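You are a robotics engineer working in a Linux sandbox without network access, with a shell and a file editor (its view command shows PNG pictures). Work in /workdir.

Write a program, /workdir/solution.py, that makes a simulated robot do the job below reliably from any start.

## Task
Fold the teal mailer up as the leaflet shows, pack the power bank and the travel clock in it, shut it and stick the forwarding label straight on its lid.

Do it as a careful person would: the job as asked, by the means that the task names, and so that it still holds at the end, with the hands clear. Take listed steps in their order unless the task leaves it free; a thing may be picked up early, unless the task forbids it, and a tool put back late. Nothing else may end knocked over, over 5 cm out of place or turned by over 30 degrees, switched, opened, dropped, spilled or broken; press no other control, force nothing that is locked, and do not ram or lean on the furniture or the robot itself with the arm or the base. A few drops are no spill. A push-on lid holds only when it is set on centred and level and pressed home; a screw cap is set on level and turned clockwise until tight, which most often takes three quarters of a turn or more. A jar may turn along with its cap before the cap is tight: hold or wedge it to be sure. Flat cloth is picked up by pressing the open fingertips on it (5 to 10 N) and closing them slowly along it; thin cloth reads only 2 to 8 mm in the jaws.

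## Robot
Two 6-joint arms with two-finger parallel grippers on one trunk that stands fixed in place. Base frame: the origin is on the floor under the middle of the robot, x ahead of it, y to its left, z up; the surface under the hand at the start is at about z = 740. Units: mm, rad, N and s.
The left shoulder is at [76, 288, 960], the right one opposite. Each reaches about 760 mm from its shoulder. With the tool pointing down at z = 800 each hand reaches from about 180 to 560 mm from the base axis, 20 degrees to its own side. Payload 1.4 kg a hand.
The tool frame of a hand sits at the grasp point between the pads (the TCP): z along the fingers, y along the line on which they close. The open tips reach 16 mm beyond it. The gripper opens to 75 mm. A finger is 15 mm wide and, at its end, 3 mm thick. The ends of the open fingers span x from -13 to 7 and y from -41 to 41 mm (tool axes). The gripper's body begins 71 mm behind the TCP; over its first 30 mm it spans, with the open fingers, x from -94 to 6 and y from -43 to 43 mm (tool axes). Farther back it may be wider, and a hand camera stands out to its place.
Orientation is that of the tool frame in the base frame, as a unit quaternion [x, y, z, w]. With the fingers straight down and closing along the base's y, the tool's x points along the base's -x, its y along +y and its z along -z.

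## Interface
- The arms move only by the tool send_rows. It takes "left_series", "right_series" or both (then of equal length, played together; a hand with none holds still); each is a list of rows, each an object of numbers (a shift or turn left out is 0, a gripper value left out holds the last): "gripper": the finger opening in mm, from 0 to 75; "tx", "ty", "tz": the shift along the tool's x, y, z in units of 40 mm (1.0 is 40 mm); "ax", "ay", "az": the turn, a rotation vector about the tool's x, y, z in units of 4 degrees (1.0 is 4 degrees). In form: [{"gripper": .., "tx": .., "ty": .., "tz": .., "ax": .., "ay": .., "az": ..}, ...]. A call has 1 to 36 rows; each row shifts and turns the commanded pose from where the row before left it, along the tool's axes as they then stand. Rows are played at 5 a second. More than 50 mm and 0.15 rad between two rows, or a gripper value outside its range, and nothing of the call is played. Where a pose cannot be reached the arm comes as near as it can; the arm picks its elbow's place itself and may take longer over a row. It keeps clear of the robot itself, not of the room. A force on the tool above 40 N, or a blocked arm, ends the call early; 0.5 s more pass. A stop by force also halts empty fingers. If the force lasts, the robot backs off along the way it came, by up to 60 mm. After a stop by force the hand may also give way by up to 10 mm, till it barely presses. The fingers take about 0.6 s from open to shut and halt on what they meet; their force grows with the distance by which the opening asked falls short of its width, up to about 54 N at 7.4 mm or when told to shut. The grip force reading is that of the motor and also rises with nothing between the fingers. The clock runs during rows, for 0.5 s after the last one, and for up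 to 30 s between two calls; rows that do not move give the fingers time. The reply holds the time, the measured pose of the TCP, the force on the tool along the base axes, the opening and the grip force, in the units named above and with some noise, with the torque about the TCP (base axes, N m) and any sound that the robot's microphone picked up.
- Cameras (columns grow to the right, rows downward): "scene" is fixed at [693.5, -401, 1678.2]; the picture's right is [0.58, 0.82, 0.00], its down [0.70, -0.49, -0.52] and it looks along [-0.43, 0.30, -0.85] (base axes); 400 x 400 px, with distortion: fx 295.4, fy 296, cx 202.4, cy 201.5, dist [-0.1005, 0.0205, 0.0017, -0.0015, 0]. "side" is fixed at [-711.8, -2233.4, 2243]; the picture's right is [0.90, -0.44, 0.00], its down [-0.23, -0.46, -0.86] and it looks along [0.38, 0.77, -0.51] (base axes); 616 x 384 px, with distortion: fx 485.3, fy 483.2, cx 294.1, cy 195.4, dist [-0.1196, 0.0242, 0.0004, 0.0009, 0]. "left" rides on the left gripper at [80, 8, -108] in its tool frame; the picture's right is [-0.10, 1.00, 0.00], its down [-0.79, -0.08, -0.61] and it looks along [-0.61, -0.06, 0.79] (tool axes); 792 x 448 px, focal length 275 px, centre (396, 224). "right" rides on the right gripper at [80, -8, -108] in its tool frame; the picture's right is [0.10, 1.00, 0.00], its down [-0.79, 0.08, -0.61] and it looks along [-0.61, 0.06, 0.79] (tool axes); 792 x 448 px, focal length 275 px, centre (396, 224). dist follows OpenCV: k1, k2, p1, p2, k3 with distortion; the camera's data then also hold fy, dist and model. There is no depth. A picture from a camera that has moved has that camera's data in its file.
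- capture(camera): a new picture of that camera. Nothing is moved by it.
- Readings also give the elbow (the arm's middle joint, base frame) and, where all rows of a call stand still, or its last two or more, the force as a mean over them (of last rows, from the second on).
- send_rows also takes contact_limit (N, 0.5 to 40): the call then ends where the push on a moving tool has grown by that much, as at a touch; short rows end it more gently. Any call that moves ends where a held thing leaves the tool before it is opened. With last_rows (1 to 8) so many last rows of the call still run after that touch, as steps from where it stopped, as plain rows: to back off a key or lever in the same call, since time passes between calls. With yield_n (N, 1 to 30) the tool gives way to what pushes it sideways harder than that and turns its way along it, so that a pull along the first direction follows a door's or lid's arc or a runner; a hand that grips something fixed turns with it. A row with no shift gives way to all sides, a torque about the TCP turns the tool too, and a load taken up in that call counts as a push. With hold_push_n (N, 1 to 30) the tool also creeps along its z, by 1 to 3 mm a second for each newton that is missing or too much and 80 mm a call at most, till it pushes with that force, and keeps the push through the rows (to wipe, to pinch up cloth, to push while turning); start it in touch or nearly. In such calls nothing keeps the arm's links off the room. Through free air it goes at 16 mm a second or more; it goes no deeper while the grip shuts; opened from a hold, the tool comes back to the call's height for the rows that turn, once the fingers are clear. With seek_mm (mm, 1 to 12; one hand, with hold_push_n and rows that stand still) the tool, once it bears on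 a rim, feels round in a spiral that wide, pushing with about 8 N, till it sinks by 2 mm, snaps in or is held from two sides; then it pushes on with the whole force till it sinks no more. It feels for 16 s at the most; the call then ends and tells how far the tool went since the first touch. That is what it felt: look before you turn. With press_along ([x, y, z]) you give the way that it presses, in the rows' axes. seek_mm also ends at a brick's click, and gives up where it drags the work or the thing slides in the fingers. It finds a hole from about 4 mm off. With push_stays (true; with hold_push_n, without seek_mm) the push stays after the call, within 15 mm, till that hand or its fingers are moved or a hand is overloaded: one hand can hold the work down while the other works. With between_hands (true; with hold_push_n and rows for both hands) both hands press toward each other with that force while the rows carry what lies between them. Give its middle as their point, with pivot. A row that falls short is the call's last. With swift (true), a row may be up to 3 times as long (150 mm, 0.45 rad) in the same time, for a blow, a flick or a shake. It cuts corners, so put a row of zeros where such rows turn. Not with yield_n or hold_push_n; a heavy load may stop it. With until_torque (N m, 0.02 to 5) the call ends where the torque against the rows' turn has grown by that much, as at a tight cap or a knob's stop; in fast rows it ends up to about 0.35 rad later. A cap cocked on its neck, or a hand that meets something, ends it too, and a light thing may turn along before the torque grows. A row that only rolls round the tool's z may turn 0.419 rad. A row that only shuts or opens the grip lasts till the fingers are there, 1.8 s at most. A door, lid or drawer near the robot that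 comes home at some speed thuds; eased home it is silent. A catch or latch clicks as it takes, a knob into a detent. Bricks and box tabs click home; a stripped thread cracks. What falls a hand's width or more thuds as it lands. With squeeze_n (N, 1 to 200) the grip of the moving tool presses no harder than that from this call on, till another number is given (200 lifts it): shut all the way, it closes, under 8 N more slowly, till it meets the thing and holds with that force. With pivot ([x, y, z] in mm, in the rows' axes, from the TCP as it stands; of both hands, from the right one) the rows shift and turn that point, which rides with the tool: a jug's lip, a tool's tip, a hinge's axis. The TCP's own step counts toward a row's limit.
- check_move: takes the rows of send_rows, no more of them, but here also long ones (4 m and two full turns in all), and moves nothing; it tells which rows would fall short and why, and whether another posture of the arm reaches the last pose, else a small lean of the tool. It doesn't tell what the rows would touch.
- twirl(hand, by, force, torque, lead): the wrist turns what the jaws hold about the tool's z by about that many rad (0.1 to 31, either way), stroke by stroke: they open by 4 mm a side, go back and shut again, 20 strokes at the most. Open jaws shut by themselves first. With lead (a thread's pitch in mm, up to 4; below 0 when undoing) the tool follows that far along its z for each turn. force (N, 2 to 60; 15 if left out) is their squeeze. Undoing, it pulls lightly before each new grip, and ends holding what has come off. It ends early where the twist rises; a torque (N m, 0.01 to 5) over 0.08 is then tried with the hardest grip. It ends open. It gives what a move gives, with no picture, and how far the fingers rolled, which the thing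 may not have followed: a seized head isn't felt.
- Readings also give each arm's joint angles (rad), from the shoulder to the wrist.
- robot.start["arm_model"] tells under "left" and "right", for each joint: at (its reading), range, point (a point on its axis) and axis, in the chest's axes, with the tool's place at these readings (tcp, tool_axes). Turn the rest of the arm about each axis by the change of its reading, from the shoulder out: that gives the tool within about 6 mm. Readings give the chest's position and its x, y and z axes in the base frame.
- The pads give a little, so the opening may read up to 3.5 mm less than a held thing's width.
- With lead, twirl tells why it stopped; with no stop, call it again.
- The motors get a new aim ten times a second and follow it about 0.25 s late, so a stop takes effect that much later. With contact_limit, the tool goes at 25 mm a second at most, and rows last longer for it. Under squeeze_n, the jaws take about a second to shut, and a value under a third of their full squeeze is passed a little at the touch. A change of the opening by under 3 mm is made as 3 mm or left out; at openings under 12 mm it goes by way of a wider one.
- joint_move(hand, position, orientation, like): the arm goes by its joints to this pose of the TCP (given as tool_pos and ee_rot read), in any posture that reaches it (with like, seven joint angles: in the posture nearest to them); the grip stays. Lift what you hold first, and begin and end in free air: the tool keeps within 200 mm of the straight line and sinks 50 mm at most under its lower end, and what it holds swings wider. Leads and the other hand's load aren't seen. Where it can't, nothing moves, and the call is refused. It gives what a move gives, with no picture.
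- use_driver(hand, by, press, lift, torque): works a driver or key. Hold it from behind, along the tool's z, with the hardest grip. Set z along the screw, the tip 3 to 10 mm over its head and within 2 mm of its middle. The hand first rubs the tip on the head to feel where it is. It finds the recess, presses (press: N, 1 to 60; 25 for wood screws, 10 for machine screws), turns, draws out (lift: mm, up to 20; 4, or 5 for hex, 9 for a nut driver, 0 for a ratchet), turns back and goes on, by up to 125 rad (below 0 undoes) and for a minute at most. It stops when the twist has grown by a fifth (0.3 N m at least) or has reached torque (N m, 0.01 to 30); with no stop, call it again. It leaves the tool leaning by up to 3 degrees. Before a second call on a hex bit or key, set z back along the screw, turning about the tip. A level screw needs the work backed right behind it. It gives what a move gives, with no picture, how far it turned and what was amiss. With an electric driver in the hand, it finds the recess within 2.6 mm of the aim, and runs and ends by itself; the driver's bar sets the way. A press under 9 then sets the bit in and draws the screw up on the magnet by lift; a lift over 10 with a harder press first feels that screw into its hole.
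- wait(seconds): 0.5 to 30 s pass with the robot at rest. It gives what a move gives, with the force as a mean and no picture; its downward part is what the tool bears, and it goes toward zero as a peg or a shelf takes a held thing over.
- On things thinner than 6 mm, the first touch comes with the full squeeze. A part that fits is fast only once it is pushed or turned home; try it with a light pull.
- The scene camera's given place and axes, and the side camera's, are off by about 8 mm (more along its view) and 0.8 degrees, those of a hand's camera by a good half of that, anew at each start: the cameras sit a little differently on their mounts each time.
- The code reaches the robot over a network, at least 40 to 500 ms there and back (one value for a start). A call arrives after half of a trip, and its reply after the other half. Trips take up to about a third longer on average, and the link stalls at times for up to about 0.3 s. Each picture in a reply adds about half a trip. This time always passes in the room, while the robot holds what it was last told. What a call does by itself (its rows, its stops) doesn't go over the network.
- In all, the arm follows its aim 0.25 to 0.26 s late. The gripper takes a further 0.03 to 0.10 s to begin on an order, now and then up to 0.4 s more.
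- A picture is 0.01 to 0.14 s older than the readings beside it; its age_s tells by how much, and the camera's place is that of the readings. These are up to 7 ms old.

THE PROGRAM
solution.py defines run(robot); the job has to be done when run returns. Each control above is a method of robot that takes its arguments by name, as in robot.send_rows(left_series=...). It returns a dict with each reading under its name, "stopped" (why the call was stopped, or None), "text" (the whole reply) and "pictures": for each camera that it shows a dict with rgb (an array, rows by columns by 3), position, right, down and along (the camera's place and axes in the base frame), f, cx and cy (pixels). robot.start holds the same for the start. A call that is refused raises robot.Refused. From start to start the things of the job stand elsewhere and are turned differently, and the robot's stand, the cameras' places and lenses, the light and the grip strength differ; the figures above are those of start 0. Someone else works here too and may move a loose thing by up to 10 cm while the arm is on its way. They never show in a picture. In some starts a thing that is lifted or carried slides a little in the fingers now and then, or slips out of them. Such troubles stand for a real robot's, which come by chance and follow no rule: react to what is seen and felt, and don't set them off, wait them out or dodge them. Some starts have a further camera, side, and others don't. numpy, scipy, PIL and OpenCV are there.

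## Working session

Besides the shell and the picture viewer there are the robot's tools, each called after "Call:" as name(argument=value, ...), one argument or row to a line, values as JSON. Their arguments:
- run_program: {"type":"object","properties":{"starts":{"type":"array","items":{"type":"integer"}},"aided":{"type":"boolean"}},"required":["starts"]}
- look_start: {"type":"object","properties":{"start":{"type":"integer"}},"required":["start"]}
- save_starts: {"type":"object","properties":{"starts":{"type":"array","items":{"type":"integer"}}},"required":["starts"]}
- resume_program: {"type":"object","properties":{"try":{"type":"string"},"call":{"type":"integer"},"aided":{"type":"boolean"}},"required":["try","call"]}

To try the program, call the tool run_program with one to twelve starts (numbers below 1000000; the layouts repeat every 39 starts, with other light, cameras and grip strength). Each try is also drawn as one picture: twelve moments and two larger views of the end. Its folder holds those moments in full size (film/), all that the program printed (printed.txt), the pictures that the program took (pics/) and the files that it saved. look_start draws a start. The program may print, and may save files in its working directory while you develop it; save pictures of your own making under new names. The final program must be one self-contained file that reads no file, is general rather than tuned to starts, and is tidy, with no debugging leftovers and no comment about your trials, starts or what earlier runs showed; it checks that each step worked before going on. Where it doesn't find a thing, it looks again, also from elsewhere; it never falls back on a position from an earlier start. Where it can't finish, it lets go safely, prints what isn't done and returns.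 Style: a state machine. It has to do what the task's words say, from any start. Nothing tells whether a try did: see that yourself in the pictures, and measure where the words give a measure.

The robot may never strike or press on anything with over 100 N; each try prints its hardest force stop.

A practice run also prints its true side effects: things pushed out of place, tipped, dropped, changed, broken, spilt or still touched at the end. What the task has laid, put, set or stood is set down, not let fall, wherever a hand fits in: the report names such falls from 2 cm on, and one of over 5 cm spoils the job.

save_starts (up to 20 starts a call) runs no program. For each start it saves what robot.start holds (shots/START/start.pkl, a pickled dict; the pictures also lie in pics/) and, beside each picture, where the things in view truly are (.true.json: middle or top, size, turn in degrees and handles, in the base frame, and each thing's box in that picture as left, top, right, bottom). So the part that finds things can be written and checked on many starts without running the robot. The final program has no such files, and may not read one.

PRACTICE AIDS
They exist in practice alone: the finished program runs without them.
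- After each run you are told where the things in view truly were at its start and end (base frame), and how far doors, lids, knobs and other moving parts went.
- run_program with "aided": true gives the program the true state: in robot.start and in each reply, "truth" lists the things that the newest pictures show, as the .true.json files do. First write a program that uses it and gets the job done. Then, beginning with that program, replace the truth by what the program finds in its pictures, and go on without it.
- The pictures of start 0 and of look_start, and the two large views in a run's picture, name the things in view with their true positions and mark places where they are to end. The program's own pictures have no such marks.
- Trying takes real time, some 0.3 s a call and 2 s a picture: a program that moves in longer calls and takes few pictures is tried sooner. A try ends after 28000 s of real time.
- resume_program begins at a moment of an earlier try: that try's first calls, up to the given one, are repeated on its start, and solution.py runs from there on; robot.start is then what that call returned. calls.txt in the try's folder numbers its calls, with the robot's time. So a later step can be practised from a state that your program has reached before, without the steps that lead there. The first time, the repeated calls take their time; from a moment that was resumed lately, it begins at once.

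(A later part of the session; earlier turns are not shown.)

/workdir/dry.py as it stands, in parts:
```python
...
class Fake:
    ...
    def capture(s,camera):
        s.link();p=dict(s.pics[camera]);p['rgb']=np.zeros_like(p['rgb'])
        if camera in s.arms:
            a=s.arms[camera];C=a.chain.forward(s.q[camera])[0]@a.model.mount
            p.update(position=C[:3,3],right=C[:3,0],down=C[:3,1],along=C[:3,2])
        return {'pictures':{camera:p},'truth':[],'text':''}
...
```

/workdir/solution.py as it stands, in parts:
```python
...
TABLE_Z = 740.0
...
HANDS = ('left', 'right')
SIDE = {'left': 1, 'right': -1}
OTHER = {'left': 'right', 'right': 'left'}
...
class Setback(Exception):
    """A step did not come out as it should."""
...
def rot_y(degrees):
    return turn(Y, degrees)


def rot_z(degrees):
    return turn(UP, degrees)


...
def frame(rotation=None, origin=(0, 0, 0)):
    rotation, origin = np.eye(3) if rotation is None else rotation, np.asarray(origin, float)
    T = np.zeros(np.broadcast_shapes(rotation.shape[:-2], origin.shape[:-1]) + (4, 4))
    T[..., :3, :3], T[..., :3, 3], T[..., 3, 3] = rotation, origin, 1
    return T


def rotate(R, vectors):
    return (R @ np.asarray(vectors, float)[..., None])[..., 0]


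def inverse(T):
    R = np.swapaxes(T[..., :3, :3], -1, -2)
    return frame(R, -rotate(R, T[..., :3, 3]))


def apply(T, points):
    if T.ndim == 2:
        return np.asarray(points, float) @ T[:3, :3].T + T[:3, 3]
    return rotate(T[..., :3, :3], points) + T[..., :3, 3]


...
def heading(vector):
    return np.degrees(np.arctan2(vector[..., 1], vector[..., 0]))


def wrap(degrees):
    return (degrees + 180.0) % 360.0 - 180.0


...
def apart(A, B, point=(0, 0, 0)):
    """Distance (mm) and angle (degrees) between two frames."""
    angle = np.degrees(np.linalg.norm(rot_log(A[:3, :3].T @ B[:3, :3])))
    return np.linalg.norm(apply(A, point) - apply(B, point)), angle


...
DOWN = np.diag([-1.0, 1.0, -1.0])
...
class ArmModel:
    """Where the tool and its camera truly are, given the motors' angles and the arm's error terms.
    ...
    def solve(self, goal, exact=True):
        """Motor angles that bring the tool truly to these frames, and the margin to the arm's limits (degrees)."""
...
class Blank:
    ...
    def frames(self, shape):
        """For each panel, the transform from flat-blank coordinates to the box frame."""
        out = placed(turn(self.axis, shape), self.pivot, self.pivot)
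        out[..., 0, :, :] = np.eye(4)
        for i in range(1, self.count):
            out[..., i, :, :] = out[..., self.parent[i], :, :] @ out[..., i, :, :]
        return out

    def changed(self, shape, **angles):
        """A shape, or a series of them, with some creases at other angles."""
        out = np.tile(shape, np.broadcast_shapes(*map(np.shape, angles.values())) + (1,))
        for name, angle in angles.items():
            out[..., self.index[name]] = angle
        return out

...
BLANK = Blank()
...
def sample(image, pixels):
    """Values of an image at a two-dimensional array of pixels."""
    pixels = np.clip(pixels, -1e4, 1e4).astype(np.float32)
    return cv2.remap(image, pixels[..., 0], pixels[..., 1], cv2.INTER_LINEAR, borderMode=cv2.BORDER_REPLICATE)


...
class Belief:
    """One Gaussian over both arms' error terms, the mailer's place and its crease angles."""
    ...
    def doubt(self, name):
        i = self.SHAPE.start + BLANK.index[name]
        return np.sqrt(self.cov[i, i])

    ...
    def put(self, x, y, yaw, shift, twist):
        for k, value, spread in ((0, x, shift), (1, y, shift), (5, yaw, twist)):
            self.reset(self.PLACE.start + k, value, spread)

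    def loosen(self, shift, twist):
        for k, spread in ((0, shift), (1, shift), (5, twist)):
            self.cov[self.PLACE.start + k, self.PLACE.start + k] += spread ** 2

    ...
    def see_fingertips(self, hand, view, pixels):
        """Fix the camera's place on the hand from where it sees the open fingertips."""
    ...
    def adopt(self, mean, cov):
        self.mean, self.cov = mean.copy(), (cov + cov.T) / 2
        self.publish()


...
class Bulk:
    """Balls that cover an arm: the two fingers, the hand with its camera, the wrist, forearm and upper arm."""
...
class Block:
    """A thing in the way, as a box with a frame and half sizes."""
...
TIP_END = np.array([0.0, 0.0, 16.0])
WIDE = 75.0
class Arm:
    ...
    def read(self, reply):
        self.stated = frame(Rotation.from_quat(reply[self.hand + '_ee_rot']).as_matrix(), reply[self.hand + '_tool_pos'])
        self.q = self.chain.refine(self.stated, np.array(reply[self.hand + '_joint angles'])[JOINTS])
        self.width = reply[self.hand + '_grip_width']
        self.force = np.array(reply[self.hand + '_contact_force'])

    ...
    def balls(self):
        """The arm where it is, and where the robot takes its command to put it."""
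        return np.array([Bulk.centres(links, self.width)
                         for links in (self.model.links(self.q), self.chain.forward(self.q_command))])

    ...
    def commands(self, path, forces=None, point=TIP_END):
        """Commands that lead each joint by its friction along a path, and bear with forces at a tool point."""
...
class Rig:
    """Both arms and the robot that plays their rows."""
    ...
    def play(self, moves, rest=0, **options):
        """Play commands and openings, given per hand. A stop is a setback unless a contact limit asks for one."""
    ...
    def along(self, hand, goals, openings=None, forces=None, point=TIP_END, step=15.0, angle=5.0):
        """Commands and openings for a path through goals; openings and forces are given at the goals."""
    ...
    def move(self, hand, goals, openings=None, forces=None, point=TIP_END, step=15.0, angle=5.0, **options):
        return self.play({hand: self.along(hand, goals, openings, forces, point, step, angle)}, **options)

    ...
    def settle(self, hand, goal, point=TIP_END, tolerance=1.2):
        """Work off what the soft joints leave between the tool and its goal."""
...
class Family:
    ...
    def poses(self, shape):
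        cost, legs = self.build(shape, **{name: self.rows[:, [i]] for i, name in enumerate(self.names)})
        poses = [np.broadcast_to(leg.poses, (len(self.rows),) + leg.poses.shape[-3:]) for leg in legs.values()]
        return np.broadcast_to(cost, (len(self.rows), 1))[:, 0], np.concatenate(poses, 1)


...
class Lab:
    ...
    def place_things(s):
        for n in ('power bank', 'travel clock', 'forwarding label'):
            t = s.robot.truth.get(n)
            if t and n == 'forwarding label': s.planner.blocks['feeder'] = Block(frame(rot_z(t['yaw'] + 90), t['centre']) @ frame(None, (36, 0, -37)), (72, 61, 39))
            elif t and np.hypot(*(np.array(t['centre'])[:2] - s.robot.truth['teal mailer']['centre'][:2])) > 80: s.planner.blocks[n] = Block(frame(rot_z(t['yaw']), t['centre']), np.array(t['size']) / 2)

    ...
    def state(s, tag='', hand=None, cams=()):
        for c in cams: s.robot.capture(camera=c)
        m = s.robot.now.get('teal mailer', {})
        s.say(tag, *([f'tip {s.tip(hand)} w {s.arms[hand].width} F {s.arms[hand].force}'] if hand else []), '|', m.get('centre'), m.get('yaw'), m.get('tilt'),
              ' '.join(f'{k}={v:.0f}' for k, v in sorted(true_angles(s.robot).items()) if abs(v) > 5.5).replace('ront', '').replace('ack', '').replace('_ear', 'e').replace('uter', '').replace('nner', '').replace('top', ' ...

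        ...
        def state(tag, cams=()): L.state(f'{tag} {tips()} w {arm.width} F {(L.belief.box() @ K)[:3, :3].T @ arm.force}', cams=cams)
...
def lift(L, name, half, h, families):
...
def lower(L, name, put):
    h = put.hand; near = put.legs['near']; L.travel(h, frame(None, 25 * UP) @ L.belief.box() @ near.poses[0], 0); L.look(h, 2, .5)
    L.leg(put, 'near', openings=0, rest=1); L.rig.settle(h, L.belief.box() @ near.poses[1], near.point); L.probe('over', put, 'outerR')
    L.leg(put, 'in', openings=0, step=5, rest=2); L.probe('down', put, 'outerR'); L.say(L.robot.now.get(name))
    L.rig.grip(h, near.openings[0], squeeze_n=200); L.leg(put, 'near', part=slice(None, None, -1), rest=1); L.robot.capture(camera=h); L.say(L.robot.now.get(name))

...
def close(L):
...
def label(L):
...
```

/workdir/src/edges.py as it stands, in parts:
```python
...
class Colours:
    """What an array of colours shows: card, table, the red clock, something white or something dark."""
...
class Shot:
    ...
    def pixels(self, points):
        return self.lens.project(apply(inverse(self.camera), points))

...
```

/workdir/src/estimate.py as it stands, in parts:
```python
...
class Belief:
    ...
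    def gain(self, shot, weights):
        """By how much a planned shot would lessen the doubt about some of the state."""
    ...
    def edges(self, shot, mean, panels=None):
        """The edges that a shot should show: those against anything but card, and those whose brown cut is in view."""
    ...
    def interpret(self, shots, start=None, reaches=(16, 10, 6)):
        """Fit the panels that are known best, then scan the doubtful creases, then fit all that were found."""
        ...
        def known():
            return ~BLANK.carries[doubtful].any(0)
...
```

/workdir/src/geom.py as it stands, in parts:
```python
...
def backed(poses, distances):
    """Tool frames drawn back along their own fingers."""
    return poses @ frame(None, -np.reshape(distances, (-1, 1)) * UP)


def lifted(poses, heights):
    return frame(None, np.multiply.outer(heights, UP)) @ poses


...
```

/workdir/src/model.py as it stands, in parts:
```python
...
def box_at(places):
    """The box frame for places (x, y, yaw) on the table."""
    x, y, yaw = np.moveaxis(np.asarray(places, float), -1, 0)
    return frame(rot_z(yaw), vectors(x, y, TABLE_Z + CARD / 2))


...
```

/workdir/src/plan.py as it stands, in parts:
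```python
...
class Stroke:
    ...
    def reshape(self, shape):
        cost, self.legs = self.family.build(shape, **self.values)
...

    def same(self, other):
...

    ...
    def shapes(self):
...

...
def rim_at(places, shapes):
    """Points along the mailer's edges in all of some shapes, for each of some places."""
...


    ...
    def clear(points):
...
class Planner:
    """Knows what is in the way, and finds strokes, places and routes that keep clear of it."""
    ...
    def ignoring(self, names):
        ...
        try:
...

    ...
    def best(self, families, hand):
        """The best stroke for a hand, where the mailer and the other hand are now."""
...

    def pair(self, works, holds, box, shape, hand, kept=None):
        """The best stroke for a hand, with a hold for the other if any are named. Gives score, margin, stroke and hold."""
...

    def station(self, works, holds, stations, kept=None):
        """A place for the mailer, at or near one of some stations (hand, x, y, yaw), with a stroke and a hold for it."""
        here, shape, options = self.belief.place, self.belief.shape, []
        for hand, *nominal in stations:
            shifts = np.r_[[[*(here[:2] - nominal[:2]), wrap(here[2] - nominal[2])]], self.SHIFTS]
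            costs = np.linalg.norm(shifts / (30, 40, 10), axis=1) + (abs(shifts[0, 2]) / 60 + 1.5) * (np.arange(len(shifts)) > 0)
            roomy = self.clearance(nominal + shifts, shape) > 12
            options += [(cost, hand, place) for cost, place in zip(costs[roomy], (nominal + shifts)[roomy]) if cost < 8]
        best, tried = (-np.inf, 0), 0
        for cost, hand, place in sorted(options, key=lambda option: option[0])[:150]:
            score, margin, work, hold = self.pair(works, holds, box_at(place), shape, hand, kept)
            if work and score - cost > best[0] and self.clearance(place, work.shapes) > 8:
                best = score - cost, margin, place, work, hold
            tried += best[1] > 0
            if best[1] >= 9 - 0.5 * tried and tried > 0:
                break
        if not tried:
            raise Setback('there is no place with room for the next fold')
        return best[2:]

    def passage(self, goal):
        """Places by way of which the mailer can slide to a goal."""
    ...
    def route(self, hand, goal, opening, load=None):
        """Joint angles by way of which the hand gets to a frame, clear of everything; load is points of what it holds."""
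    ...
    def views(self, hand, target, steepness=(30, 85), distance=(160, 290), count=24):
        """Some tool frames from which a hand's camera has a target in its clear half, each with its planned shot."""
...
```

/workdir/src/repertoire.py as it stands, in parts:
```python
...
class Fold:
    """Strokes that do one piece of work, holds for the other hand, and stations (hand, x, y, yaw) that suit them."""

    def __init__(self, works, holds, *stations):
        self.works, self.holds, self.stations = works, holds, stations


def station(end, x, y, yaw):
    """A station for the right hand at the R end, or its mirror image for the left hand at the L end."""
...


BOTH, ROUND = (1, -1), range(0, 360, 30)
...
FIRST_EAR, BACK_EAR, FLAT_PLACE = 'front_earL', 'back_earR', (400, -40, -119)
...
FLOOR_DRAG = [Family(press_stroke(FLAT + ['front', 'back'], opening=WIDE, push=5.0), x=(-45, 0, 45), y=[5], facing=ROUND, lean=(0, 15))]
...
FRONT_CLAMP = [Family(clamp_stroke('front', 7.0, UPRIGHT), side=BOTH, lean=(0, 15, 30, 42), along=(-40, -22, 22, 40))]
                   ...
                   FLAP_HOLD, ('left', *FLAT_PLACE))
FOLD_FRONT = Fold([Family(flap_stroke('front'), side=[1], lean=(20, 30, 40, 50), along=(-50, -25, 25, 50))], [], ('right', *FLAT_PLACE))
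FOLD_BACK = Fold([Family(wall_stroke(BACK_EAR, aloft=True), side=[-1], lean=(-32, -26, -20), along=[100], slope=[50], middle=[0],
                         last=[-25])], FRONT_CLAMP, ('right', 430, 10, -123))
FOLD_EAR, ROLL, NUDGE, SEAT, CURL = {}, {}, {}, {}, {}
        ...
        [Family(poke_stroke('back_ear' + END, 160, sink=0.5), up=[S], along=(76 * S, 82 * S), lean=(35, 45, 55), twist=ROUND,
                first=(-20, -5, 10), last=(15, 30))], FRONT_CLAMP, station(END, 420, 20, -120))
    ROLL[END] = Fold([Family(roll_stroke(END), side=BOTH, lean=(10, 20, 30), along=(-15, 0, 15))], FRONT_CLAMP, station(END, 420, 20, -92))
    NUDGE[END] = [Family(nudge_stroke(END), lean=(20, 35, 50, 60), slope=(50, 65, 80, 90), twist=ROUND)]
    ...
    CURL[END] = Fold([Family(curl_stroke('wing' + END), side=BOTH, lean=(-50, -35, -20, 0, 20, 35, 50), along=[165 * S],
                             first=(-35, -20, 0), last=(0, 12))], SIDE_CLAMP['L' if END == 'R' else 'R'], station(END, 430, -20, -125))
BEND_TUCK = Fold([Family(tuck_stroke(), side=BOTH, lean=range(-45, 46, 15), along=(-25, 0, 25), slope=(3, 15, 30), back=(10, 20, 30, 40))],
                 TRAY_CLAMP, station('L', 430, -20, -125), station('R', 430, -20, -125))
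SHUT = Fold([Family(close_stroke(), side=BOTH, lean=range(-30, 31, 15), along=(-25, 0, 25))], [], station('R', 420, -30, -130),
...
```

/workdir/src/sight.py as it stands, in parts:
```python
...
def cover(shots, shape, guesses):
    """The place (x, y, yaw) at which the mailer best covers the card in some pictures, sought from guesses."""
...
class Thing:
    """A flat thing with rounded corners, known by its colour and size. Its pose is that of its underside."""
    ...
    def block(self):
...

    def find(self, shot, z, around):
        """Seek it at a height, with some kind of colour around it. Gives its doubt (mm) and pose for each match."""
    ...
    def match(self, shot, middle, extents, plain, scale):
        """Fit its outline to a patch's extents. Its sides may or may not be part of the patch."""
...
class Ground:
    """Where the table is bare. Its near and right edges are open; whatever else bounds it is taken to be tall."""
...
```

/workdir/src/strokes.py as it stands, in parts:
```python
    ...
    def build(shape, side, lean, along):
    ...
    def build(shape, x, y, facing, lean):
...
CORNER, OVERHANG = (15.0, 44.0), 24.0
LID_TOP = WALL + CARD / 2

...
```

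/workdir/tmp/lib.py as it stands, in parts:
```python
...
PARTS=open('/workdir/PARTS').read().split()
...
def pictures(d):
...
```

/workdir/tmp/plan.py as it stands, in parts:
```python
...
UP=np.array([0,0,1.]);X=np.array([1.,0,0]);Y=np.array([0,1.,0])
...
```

```bash
cd /workdir; python3 - <<'E'
s=open('src/plan.py').read()
def rep(a,b):
    global s
    assert s.count(a)==1,a
    s=s.replace(a,b)
rep('''    def station(self, works, holds, stations, kept=None):
        """A place for the mailer, at or near one of some stations (hand, x, y, yaw), with a stroke and a hold for it."""''','''    def station(self, fold, kept=None):
        """A place for the mailer, at or near one of a fold's stations, with a stroke and a hold for it."""''')
rep("in stations:","in fold.stations:")
rep("self.pair(works, holds, box_at(place), shape, hand, kept)","self.pair(fold.works, fold.holds, box_at(place), shape, hand, kept)")
rep("best[1] >= 9 - 0.5 * tried and","best[1] >= fold.ample - 0.5 * tried and")
open('src/plan.py','w').write(s)
s=open('src/repertoire.py').read()
rep('''    """Strokes that do one piece of work, holds for the other hand, and stations (hand, x, y, yaw) that suit them."""

    def __init__(self, works, holds, *stations):
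        self.works, self.holds, self.stations = works, holds, stations
''','''    """Strokes for one piece of work, holds for the other hand, stations (hand, x, y, yaw), and the room that will do."""

    def __init__(self, works, holds, *stations, ample=9.0):
        self.works, self.holds, self.stations, self.ample = works, holds, stations, ample
''')
rep("('right', 430, 10, -123))","('right', 430, 10, -123), ample=4.5)")
rep("station(END, 420, 20, -120))","station(END, 420, 20, -122), ample=5)")
rep("station(END, 420, 20, -92))","station(END, 420, 20, -90))")
rep("SIDE_CLAMP['L' if END == 'R' else 'R'], station(END, 430, -20, -125))","SIDE_CLAMP['L' if END == 'R' else 'R'], station(END, 430, 0, -130), ample=4.5)")
rep("station('L', 430, -20, -125), station('R', 430, -20, -125))","station('L', 430, 10, -133), station('R', 430, 10, -133))")
rep("[], ('right', *FLAT_PLACE))","[], ('right', *FLAT_PLACE), ample=7)")
open('src/repertoire.py','w').write(s)
E
cat > src/bench.py <<'E'


# ---------------------------------------------------------------- looking, playing strokes and shifting the mailer

class Bench:
    """The robot at its table, with what it believes."""
    HOME = np.array([230.0, 330.0, 960.0])
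    OUTLOOKS = (((400, 140, 1010), -30, 0), ((330, 200, 1020), 5, 15), ((320, 280, 1020), 15, 50))

    def __init__(self, robot):
        self.rig = Rig(robot)
        self.arms = self.rig.arms
        self.belief = Belief({hand: arm.model for hand, arm in self.arms.items()})
        self.planner = Planner(self.arms, self.belief)
        self.hold, self.anchor = None, None
        self.loads = {}

    # ---- going about

    @property
    def free_hands(self):
        return [hand for hand in HANDS if hand not in self.loads and not (self.hold and self.hold.hand == hand)]

    def travel(self, hand, goal, opening=None, load=None):
        arm = self.arms[hand]
        path = self.planner.route(hand, goal, max(arm.width, opening or 0), load)
        self.rig.play({hand: (arm.commands(path), opening)}, rest=2)

    def stand_back(self, hands=HANDS):
        for hand in hands:
            goal = frame(DOWN, self.HOME * (1, SIDE[hand], 1))
            if hand in self.free_hands and apart(self.arms[hand].tool, goal)[0] > 30:
                self.travel(hand, goal, WIDE)

    # ---- looking

    def overview(self):
        """Pictures of the whole table, from high above it."""
        shots = []
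        for place, pitch, yaw in self.OUTLOOKS:
            goals = {hand: frame(rot_z(SIDE[hand] * yaw) @ rot_y(-pitch) @ DOWN, np.multiply(place, (1, SIDE[hand], 1))) for hand in HANDS}
            self.rig.play({hand: self.rig.along(hand, goal, WIDE, step=28, angle=6) for hand, goal in goals.items()}, rest=3)
            shots += [self.rig.shot(hand) for hand in HANDS]
        return shots

    def view(self, hands, target, worth, **ranges):
        """Take a picture of a target from where it is worth most."""
        options = [(worth(shot), hand, tool) for hand in hands for tool, shot in self.planner.views(hand, target, **ranges)]
        if not options:
            raise Setback('no camera can get a view')
        _, hand, tool = max(options, key=lambda option: option[0])
        self.travel(hand, tool, WIDE)
        return self.rig.shot(hand)

    def learn(self, shots, start=None, reaches=(16, 10, 6)):
        """Fit the belief to pictures, if they bear it out."""
        mean, cov, found = self.belief.interpret(shots, start, reaches)
        agreement = np.concatenate([edges.agreement() for edges in found])
        if len(agreement) >= 20 and agreement.mean() > 0.62:
            self.belief.adopt(mean, cov)
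            return True
        return False

    def locate(self, shot, reach, turns):
        """Find the mailer in a picture, within some reach and turns of where it is believed to be."""
        steps = np.arange(-reach, reach + 1, 50.0)
        start = self.belief.mean.copy()
        self.belief.aim(shot, start)
        place = cover([shot], self.belief.shape, self.belief.place + list(itertools.product(steps, steps, turns)))
        start[Belief.PLACE.start + np.array([0, 1, 5])] = place
        return self.learn([shot], start, (30, 20, 14, 9, 6))

    def notice(self, shot, shift=2.0, twist=0.6):
        """Follow the mailer in a picture, however it has moved."""
        self.belief.loosen(shift, twist, 2.0)
        if len(self.belief.edges(shot, self.belief.mean).points) < 25 or self.learn([shot]):
            return
        self.belief.loosen(12, 4, 10)
        if not self.learn([shot], reaches=(28, 18, 12, 6)):
            self.belief.loosen(60, 25, 0)
            if not self.locate(shot, 100, (-30, 0, 30)):
                raise Setback('the mailer does not look as it should')

    def look(self, hand, shift=2.0, twist=0.6):
        self.notice(self.rig.shot(hand), shift, twist)

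    def inspect(self, *names):
        """Look till the angles of some creases are known."""
        for _ in range(4):
            doubtful = np.array([name in names and self.belief.doubt(name) > 3 for name in BLANK.names])
            if not doubtful.any():
                return
            weights = np.r_[np.zeros(Belief.SHAPE.start), doubtful]
            pivots = apply(self.belief.box() @ BLANK.frames(self.belief.shape), BLANK.pivot * (1, 0.9, 1))
            middles = [apply(self.belief.box() @ panel, (*outline.mean(0), 0))
                       for panel, outline in zip(BLANK.frames(self.belief.shape), BLANK.outlines)]
            target = np.mean(np.array(middles)[doubtful], 0)
            self.notice(self.view(self.free_hands, target, lambda shot: self.belief.gain(shot, weights), steepness=(20, 80), count=12), 1, 0.3)
        raise Setback(f"cannot make out how {' and '.join(names)} stand")

    # ---- strokes

    def leg(self, stroke, name, part=slice(None), openings=None, **options):
        leg, box = stroke.legs[name], self.belief.box()
        openings = leg.openings[part] if openings is None else openings
        self.rig.move(stroke.hand, box @ leg.poses[part], openings, rotate(box[:3, :3], leg.forces[part]), leg.point, **options)

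    def arrive(self, stroke, name, part=slice(None), tolerance=1.2, **options):
        """Play a leg and end exactly at its last pose."""
        leg = stroke.legs[name]
        self.leg(stroke, name, part, rest=2, **options)
        self.rig.settle(stroke.hand, self.belief.box() @ leg.poses[part][-1], leg.point, tolerance)

    def follow(self, stroke, name, part=slice(None), tolerance=4.0, most=22.0, offset=np.zeros(3), **options):
        """Play a leg pose by pose, making up for how far the card holds the fingers back. Gives that amount."""
        leg, box, arm = stroke.legs[name], self.belief.box(), self.arms[stroke.hand]
        for pose, opening, force in list(zip(box @ leg.poses, leg.openings, rotate(box[:3, :3], leg.forces)))[part]:
            for _ in range(3):
                self.rig.move(stroke.hand, frame(None, offset) @ pose, opening, force, leg.point, step=7.5, **options)
                error = apply(pose, leg.point) - apply(arm.tool, leg.point)
                offset = offset + 0.8 * error
                offset *= min(1, most / np.linalg.norm(offset))
                if np.linalg.norm(error) < tolerance:
                    break
        return offset

    def choose(self, families, hand):
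        stroke = self.planner.best(families, hand)
        if stroke is None:
            raise Setback(f'the {hand} hand has no room for its stroke')
        return stroke

    def approach(self, stroke):
        """Go to a stroke's start, look again, and come up close."""
        near, before = stroke.legs['near'], self.belief.place
        self.stand_back([OTHER[stroke.hand]])
        self.travel(stroke.hand, self.belief.box() @ near.poses[0], near.openings[0])
        self.look(stroke.hand)
        if np.linalg.norm((self.belief.place - before) / (15, 15, 6)) > 1:
            raise Setback('the mailer has moved')
        stroke.reshape(self.belief.shape)
        self.arrive(stroke, 'near', slice(1, None))

    def shut_on(self, hand, least, most):
        """Check that the shut fingers hold something of the right thickness."""
        if not least < self.arms[hand].width < most:
            raise Setback(f'the {hand} fingers missed their hold')

    # ---- holding and shifting the mailer

    def take(self, hold):
        """Have a hand hold the mailer, by a wall between its fingers or by pressing on it."""
        if hold.same(self.hold):
            return
        self.release()
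        self.approach(hold)
        box, arm = self.belief.box(), self.arms[hold.hand]
        self.anchor = box @ hold.legs['press'].poses[-1]
        if 'in' in hold.legs:
            self.arrive(hold, 'in', step=10)
            self.rig.grip(hold.hand, 0, rest=3, squeeze_n=200)
            self.shut_on(hold.hand, 1, 13)
            self.anchor = self.anchor @ inverse(box @ hold.legs['in'].poses[-1]) @ arm.tool
            self.belief.expect('front', hold.shapes[-1, BLANK.index['front']], 2)
        else:
            self.leg(hold, 'press', rest=1)
        self.hold = hold

    def bear(self, share=1.0):
        """Bring the holding hand to its anchor, bearing down with a share of its push."""
        leg = self.hold.legs['press']
        forces = share * np.c_[[0.4, 0.8, 1]] * leg.forces[-1]
        self.rig.move(self.hold.hand, [self.anchor] * 3, None, forces, leg.point, step=10, angle=3, rest=2)

    def steer(self, motion):
        """Move the held mailer from its place by a motion in the base frame, and keep it there."""
        goal = motion @ self.anchor
        self.rig.move(self.hold.hand, goal, step=8, angle=3, rest=2)
        self.rig.settle(self.hold.hand, goal)

    def release(self):
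        if self.hold:
            hold, self.hold = self.hold, None
            self.rig.move(hold.hand, self.anchor, rest=1)
            if 'in' in hold.legs:
                self.rig.grip(hold.hand, 30)
                self.rig.move(hold.hand, backed(self.arms[hold.hand].tool, 65))
            else:
                self.rig.move(hold.hand, lifted(self.anchor, [10, 55]))
            self.belief.loosen(2, 0.6, 2)

    def slide(self, places):
        """Slide the held mailer along some places."""
        hand, leg = self.hold.hand, self.hold.legs['press']
        grip, clamped = inverse(self.belief.box()) @ self.anchor, 'in' in self.hold.legs
        goals = box_at(places) @ grip
        self.rig.move(hand, goals, None, leg.forces[-1] * (not clamped), leg.point, step=14, angle=4, rest=2)
        if clamped:
            self.rig.settle(hand, goals[-1])
        reached = self.arms[hand].tool @ inverse(grip)
        spreads = (3, 1) if clamped else (10, 3 + abs(places[-1, 2] - places[0, 2]) / 4)
        self.belief.put((*reached[:2, 3], wrap(heading(reached[:3, 0]))), *spreads)
        self.anchor = self.belief.box() @ grip
        if not clamped:
            self.look(hand)

    def bring(self, place, handles, wanted=None):
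        """Get the mailer to a place, with as few changes of hold as may be."""
        for _ in range(8):
            miss = place - self.belief.place
            if np.hypot(*miss[:2]) < 9 and abs(wrap(miss[2])) < 3:
                return
            places = self.planner.passage(place)
            handle, count = self.planner.handle(handles, places, [self.hold, wanted])
            self.take(handle)
            self.stand_back()
            self.slide(places[:count])
        raise Setback('the mailer will not go to its place')
E
cat > src/job.py <<'E'


# ---------------------------------------------------------------- the job

class State(enum.Enum):
    SURVEY = 'finding the things'
    RAISE_EAR = 'raising a front ear'
    RAISE_FRONT = 'raising the front wall'
    FOLD_FRONT = 'folding the front wall'
    FOLD_BACK = 'folding the back wall'
    FOLD_EARS = 'folding the ears'
    ROLL_SIDES = 'rolling in the sides'
    PACK = 'packing the power bank and the travel clock'
    BEND_TUCK = 'folding the tuck flap'
    CURL_WINGS = 'folding the wings'
    SHUT = 'shutting the lid'
    LABEL = 'sticking on the label'
    FINISH = 'clearing the hands'
    RECOVER = 'letting go and looking again'
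    GIVE_UP = 'giving up'
    DONE = 'done'


class Job(Bench):
    """The state machine. Each state checks its own goal: it moves on if that is met, else works and comes up again."""
    MOST_VISITS = 14

    def __init__(self, robot):
        super().__init__(robot)
        self.troubles = Setback, robot.Refused
        self.state = self.pending = State.SURVEY
        self.visits, self.tries = Counter(), Counter()
        self.items = [Thing('power bank', (46, 88, 17), 'white', 8), Thing('travel clock', (54, 72, 18), 'red', 7)]
        self.label = Thing('forwarding label', (*2 * LABEL, 0), 'white', 0)
        self.rolled, self.parked, self.packed = set(), set(), set()

    def run(self):
        while self.state is not State.DONE:
            self.state = self.step(self.state)

    def step(self, state):
        self.visits[state] += 1
        if state not in (State.RECOVER, State.GIVE_UP):
            self.pending = state
        if self.visits[state] > self.MOST_VISITS * (1 + (state is State.RECOVER)):
            return State.GIVE_UP
        try:
            return getattr(self, state.name.lower())()
        except self.troubles as trouble:
            print(f'While {state.value}: {trouble}.')
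            return State.DONE if state is State.GIVE_UP else State.RECOVER

    def short(self, name, least):
        """Whether a crease needs more work; each finished try lowers the bar a little."""
        self.inspect(name)
        return self.belief.angle(name) < least - 3 * self.tries[name]

    def expect(self, **angles):
        """A stroke is about to bring creases to some angles, or may fail to."""
        for name, angle in angles.items():
            self.belief.expect(name, angle, max(12, abs(angle - self.belief.angle(name)) / 2.5))

    def stage(self, fold, handles):
        """Bring the mailer to where a fold has room and hold it there. Gives the stroke for it."""
        loose = [item for item in self.items if item.name not in self.parked | self.packed]
        with self.planner.ignoring(item.name for item in loose):
            place, work, hold = self.planner.station(fold, self.hold)
            swept = [rim_at(self.planner.passage(place), self.belief.shape), rim_at(place, work.shapes)]
        for item in loose:
            gaps = [item.block.gaps(points).min() for points in swept]
            gaps += [(item.block.gaps(stroke.balls[0]) - Bulk.RADII).min() for stroke in (work, hold) if stroke]
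            if min(gaps) < 18:
                self.park(item)
        self.bring(place, handles, hold)
        if hold:
            self.take(hold)
            self.bear()
        else:
            self.release()
            self.stand_back([OTHER[work.hand]])
        return self.choose(fold.works, work.hand)

    # ---- finding things

    def survey(self):
        shots = self.overview()
        self.belief.put((400, 25, -90), 150, 100)
        if not (self.locate(shots[2], 150, range(0, 360, 30)) and self.locate(shots[3], 50, [0])):
            raise Setback('the mailer was not found')
        for shot in shots[:2] + shots[4:]:
            self.learn([shot], reaches=(24, 16, 10, 6))
        self.chart(shots)
        for hand in HANDS:
            self.stand_back([OTHER[hand]])
            weights = np.zeros(Belief.SIZE)
            weights[Belief.ARM[hand]] = 1 / ArmModel.SPREAD
            for _ in range(5):
                target = apply(self.belief.box(), self.planner.random.uniform((-90, -70, 0), (90, 90, 0)))
                shots.append(self.view([hand], target, lambda shot: self.belief.gain(shot, weights), distance=(150, 230), count=12))
                self.notice(shots[-1], 0.3, 0.1)
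            self.belief.see_fingertips([shot for shot in shots if shot.hand == hand])
        self.chart(shots)
        return State.RAISE_EAR

    def chart(self, shots):
        """Note where the things are, and where the table is bare."""
        for shot in shots:
            self.belief.aim(shot, self.belief.mean)
        for item in self.items:
            self.spot(item, shots)
        self.spot_label(shots)
        self.planner.ground = Ground(shots, self.belief.box() @ BLANK.frames(self.belief.shape), self.planner.blocks.values())

    def spot(self, item, shots):
        """Look for an item on the table in some pictures."""
        matches = [match for shot in shots for match in item.find(shot, TABLE_Z, 'table')]
        if matches:
            item.pose = min(matches, key=lambda match: match[0])[1]
            self.planner.blocks[item.name] = item.block
        return bool(matches)

    def spot_label(self, shots):
        """Look for the label on its feeder in some pictures; its x axis points off the feeder."""
        matches = [(*match, shot) for shot in shots for match in self.label.find(shot, FEEDER_TOP, 'dark')]
        if matches:
            _, pose, shot = min(matches, key=lambda match: match[0])
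            sides = np.array([[(way * x, y, 0) for x in (50, 70, 90) for y in (-30, 0, 30)] for way in BOTH])
            dark = Colours(sample(shot.image, shot.pixels(apply(pose, sides)))).dark.mean(1)
            self.label.pose = pose @ frame(rot_z(180 * dark.argmin()))
            self.planner.blocks['feeder'] = Block(self.label.pose @ frame(None, (-49, 0, -38)), (60, 60, 38))
        return bool(matches)

    # ---- folding

    def raise_ear(self):
        if not self.short(FIRST_EAR, 19):
            return State.RAISE_FRONT
        stroke = self.stage(RAISE_EAR, FLOOR_DRAG)
        self.approach(stroke)
        arm, box, roll = self.arms[stroke.hand], self.belief.box(), stroke.legs['roll']
        self.expect(**{FIRST_EAR: 20})
        self.leg(stroke, 'press', rest=2)
        self.leg(stroke, 'shut', openings=30, rest=3, squeeze_n=8)
        for pose, opening, force in zip(roll.poses, roll.openings, roll.forces):
            planted = box @ pose @ frame(None, stroke.values['side'] * (arm.width - opening) / 2 * Y)
            self.rig.move(stroke.hand, planted, 30, force, roll.point, rest=1)
        self.leg(stroke, 'open', rest=1)
        self.leg(stroke, 'leave', squeeze_n=200)
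        self.look(stroke.hand, 4, 1.5)
        return State.RAISE_EAR

    def bite(self, stroke, **angles):
        """Take a flap by its faces."""
        self.approach(stroke)
        self.expect(**angles)
        self.leg(stroke, 'in', step=6, rest=1)
        self.leg(stroke, 'shut', rest=3)
        self.shut_on(stroke.hand, 1, 5)

    def swing(self, stroke, iron, **angles):
        """Fold a bitten flap over, and ease it back to where it will stay."""
        self.expect(**angles)
        self.leg(stroke, 'over', step=10)
        if iron:
            self.leg(stroke, 'iron', rest=iron)
        self.leg(stroke, 'back', step=8, rest=2)
        self.rig.grip(stroke.hand, 36)
        self.leg(stroke, 'leave')
        self.look(stroke.hand, 10, 3)

    def raise_front(self):
        if not self.short('front', 36):
            return State.FOLD_FRONT
        if self.short(FIRST_EAR, 17):
            return State.RAISE_EAR
        stroke = self.stage(RAISE_FRONT, FLOOR_DRAG)
        self.bite(stroke, **{FIRST_EAR: 25})
        self.release()
        self.stand_back([OTHER[stroke.hand]])
        self.swing(stroke, 0, front=45)
        return State.RAISE_FRONT

    def fold_front(self):
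        if not self.short('front', 82):
            return State.FOLD_BACK
        stroke = self.stage(FOLD_FRONT, FLOOR_DRAG)
        self.bite(stroke)
        self.swing(stroke, 12, front=90, front_earL=-20, front_earR=-20)
        self.tries['front'] += 1
        return State.FOLD_FRONT

    def fold_back(self):
        if not self.short('back', 80):
            return State.FOLD_EARS
        stroke = self.stage(FOLD_BACK, FRONT_CLAMP)
        if stroke.legs['in'].raised:
            self.steer(frame(None, 30 * UP))
            self.belief.lift(24)
        self.bite(stroke, **{BACK_EAR: 10})
        self.belief.lift(0)
        stroke.reshape(BLANK.changed(self.belief.shape, back=stroke.shapes[0, BLANK.index['back']]))
        goals = {self.hold.hand: self.anchor, stroke.hand: self.belief.box() @ stroke.legs['shut'].poses}
        self.rig.play({hand: self.rig.along(hand, goal, step=8) for hand, goal in goals.items()}, rest=2)
        self.release()
        self.stand_back([OTHER[stroke.hand]])
        self.swing(stroke, 3, back=86, back_earL=0, back_earR=0)
        self.tries['back'] += 1
        return State.FOLD_BACK

    def fold_ears(self):
        for ear, fold in FOLD_EAR.items():
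            if ear[-1] not in self.rolled and self.short(ear, 80):
                stroke = self.stage(fold, FRONT_CLAMP)
                self.approach(stroke)
                self.expect(**{ear: 88})
                self.leg(stroke, 'over', slice(0, 7), step=8)
                self.follow(stroke, 'over', slice(7, None))
                self.leg(stroke, 'back', step=8)
                self.leg(stroke, 'leave')
                self.belief.loosen(0, 0, 4)
                self.look(stroke.hand)
                self.tries[ear] += 1
                return State.FOLD_EARS
        return State.ROLL_SIDES

    def roll_sides(self):
        return State.FINISH

    # ---- ending

    def finish(self):
        self.release()
        self.stand_back()
        return State.DONE

    def let_go(self):
        """Open the hands, back them off and bring them clear."""
        self.hold = None
        self.belief.lift(0)
        for hand, arm in self.arms.items():
            if arm.tool[2, 3] < TABLE_Z + 200:
                self.rig.grip(hand, min(arm.width + 30, WIDE), squeeze_n=200)
                away = [goal for goal in (backed(arm.tool, 60)[0], lifted(arm.tool, 50)) if arm.model.solve(goal)[1] > 0]
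                self.rig.move(hand, away[:1] or arm.tool, step=8)
        self.stand_back()

    def recover(self):
        self.let_go()
        if self.pending is not State.SURVEY:
            self.belief.loosen(10, 4, 7)
            shots = self.overview()
            for shot in shots[:4]:
                self.notice(shot)
        return self.pending

    def give_up(self):
        states = list(State)
        print('Not done:', ', '.join(state.value for state in states[states.index(self.pending):states.index(State.FINISH)]))
        self.let_go()
        return State.DONE


def run(robot):
    Job(robot).run()
E
sed -i 's/^LID_TOP = WALL + CARD \/ 2/LID_TOP, FEEDER_TOP = WALL + CARD \/ 2, TABLE_Z + 75/' src/strokes.py
echo "geom kin model body edges estimate sight motion plan strokes repertoire bench job" > PARTS
cat > src/dev.py <<'E'


import pickle, time, sys, os, warnings, traceback
np.set_printoptions(precision=1, suppress=True, linewidth=200)
DEV = open('dev.txt', 'w')
G = globals()

class Log:
    def __init__(s, robot, n=0):
        s.robot = robot; s.start = robot.start; s.Refused = robot.Refused; s.n = n; s.truth = {}
        s.f = open('log.pkl', 'wb'); s.dump('start', {}, robot.start)
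    def dump(s, name, kw, r):
        r = dict(r); r['pictures'] = {c: {k: v for k, v in p.items() if k != 'rgb'} for c, p in r.get('pictures', {}).items()}
        s.now = {t['name']: t for t in r.get('truth', [])}; s.truth.update(s.now); s.clock = r.get('clock', getattr(s, 'clock', 0))
        pickle.dump((s.n, name, kw, r, time.time()), s.f); s.f.flush()
        for l in r.get('text', '').split('\n'):
            if 'short' in l or 'stopped' in l or 'hear' in l or 'left the' in l: print('   !!', s.n, l[:150], file=DEV, flush=True)
    def __getattr__(s, name):
        def call(**kw):
            s.n += 1
            r = getattr(s.robot, name)(**kw); s.dump(name, kw, r); return r
        return call

SHORT = {'teal mailer ' + k: v for k, v in {'front wall': 'front', 'back wall': 'back', 'lid': 'lid', 'tuck flap': 'tuck', **{f'{a} {b}': c + d for a, d in (('left', 'L'), ('right', 'R')) for b, c in (('front ear', 'front_ear'), ('back ear', 'back_ear'), ('lid wing', 'wing'), ('outer wall', 'outer'), ('wall top', 'top'), ('inner wall', 'inner'))}}.items()}
def brief(k): return k.replace('ront', '').replace('ack', '').replace('_ear', 'e').replace('uter', '').replace('nner', '').replace('top', 't').replace('ing', '')
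def true_angles(log): return {SHORT[n]: t['now'] for n, t in log.now.items() if n in SHORT}
def registry():
    out = {}
    def walk(key, v):
        if isinstance(v, Family): out.setdefault(key, v)
        elif isinstance(v, Fold): walk(key + ('w',), v.works)
        elif isinstance(v, list): [walk(key + (i,), x) for i, x in enumerate(v)]
        elif isinstance(v, dict): [walk(key + (i,), x) for i, x in v.items()]
    for k, v in list(G.items()):
        if k.isupper() and k != 'G': walk((k,), v)
    return out
class Saver(pickle.Pickler):
    def persistent_id(s, o):
        if isinstance(o, Family): return next((('f', k) for k, v in registry().items() if v is o), ('none',))
        if isinstance(o, Log): return ('robot',)
        if isinstance(o, type) and G.get(o.__name__) is o: return ('g', o.__name__)
class Loader(pickle.Unpickler):
    def persistent_load(s, p): return registry()[p[1]] if p[0] == 'f' else G[p[1]] if p[0] == 'g' else s.robot if p[0] == 'robot' else None
def text(st): return st.hand[0] + ' ' + ' '.join(f'{k}={v[0]:.0f}' for k, v in st.values.items()) + f' m={st.margin:.0f}' if st else '-'

class Dev(Job):
    SPY = False
    def say(s, *a): print(s.rig.robot.n, *a, file=DEV, flush=True)
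    def save(s, name=None):
        log = s.rig.robot; d = {k: v for k, v in s.__dict__.items() if k != 'troubles'}
        Saver(open(f'ck_{name or log.n}.pkl', 'wb')).dump((log.n, log.truth, d))
    @classmethod
    def load(cls, robot, path):
        log = Log(robot); L = Loader(open(path, 'rb')); L.robot = log; log.n, log.truth, d = L.load()
        s = cls.__new__(cls); s.__dict__.update(d); s.troubles = Setback, robot.Refused; return s
    def step(s, state):
        s.state = state; s.save(); s.say('==', state.name, f'cpu {time.process_time():.0f} clock {s.rig.robot.clock:.0f}')
        if state.name in STOP: return State.DONE
        def wrapped(f):
            def g():
                try: return f()
                except s.troubles as e:
                    s.say('XX', e, ' '.join(f'{x.name}:{x.lineno}' for x in traceback.extract_tb(e.__traceback__)[1:] if x.name not in ('g', 'call'))); s.spy('at trouble', force=True); raise
            return g
        name = state.name.lower(); setattr(s, name, wrapped(getattr(s, name)))
        try: return Job.step(s, state)
        finally: delattr(s, name)
    def status(s):
        log = s.rig.robot; m = log.now.get('teal mailer'); t = true_angles(log); b = s.belief; out = f'{b.place}'
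        if m: out += f" d{np.r_[b.place[:2] - m['centre'][:2], wrap(b.place[2] - m['yaw'])].round()}" + (f" TILT {m['tilt']}" if m['tilt'] > 2 else '')
        for k in BLANK.names:
            done = k[-1] in s.rolled and k[:4] != 'wing' and abs(t.get(k, 90) - 90) < 12 and abs(b.angle(k) - 90) < 12
            if (abs(b.angle(k)) > 5 or abs(t.get(k, 0)) > 5) and not done: out += f' {brief(k)}={b.angle(k):.0f}' + '?' * int(b.doubt(k) > 3) + (f'({t[k]:.0f})' if k in t and abs(t[k] - b.angle(k)) > 3 else '')
        return out
    def spy(s, tag, hand=None, force=False):
        if (s.SPY or force) and 'truth' in s.rig.robot.start:
            log = s.rig.robot; log.capture(camera='scene'); m = log.now.get('teal mailer', {})
            s.say('  spy', tag, *([apply(inverse(s.belief.box()) @ s.arms[hand].tool, TIP_END), 'w', s.arms[hand].width, 'F', s.belief.box()[:3, :3].T @ s.arms[hand].force] if hand else []), m.get('centre'), m.get('yaw'), m.get('tilt'),
                  ' '.join(f'{brief(k)}={v:.0f}' for k, v in sorted(true_angles(log).items()) if abs(v) > 5.5 and not (k[-1] in s.rolled and k[:4] != 'wing')))
    def learn(s, shots, start=None, reaches=(16, 10, 6)):
        f = s.belief.interpret; keep = []
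        s.belief.interpret = lambda *a: keep.append(f(*a)) or keep[0]
        try: ok = Job.learn(s, shots, start, reaches)
        finally: del s.belief.interpret
        a = np.concatenate([e.agreement() for e in keep[0][2]])
        s.say('  look', shots[0].hand[0], len(a), f'{a.mean():.2f}' if len(a) else '', s.status() if ok else 'NO'); return ok
    def choose(s, families, hand):
        st = Job.choose(s, families, hand); s.say(' stroke', text(st)); return st
    def take(s, hold):
        if not hold.same(s.hold): s.say(' take', text(hold))
        Job.take(s, hold)
    def slide(s, places):
        s.say(' slide', s.belief.place, places[-1]); Job.slide(s, places)
    def leg(s, stroke, name, *a, **k):
        Job.leg(s, stroke, name, *a, **k)
        if name not in ('near', 'leave'): s.spy(name, stroke.hand)
    def follow(s, stroke, name, *a, **k):
        o = Job.follow(s, stroke, name, *a, **k); s.spy(f'{name} o{s.belief.box()[:3, :3].T @ o}', stroke.hand); return o
    def chart(s, shots):
        Job.chart(s, shots); T = s.rig.robot.truth
        for t in s.items + [s.label]: s.say('  thing', t.name, *([] if t.pose is None else [t.pose[:2, 3], round(heading(t.pose[:3, 0]))]), *([T[t.name]['centre'], T[t.name]['yaw']] if t.name in T else []))
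        s.say('  ground', s.planner.ground.near, s.planner.ground.right)

STOP, RESUME = [], None
def trial(job): job.run()
def run(robot):
    try:
        job = Dev.load(robot, RESUME) if RESUME else Dev(Log(robot))
        trial(job); job.say('end', f'cpu {time.process_time():.0f} clock {job.rig.robot.clock:.0f}')
    except Exception: print(''.join(l for l in traceback.format_exc().splitlines(True) if not l.strip().startswith(('~', '^')))[-1200:], file=DEV, flush=True)
E
cat > build.sh <<'E'
#!/bin/bash
# usage: build.sh        dev build (PARTS + dev + exp.py);  build.sh final: PARTS only
cd /workdir; for p in $(cat PARTS); do cat src/$p.py; done > solution.py
[ "$1" = final ] || cat src/dev.py exp.py >> solution.py
python3 -c "import ast;ast.parse(open('/workdir/solution.py').read())"
E
cat > last.sh <<'E'
#!/bin/bash
# last.sh [width] [lines] [run] [start]
cd /workdir/runs; r=${3:-$(ls -d [0-9]* | tail -1 | cut -d_ -f1)}
for d in ${r}_start${4:-*}; do echo "#### $d"; cat $d/dev.txt | cut -c1-${1:-220} | tail -${2:-80}; done; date
E
cat > exp.py <<'E'
STOP = ['FOLD_BACK']
E
./build.sh
```

```text
(no output)
```

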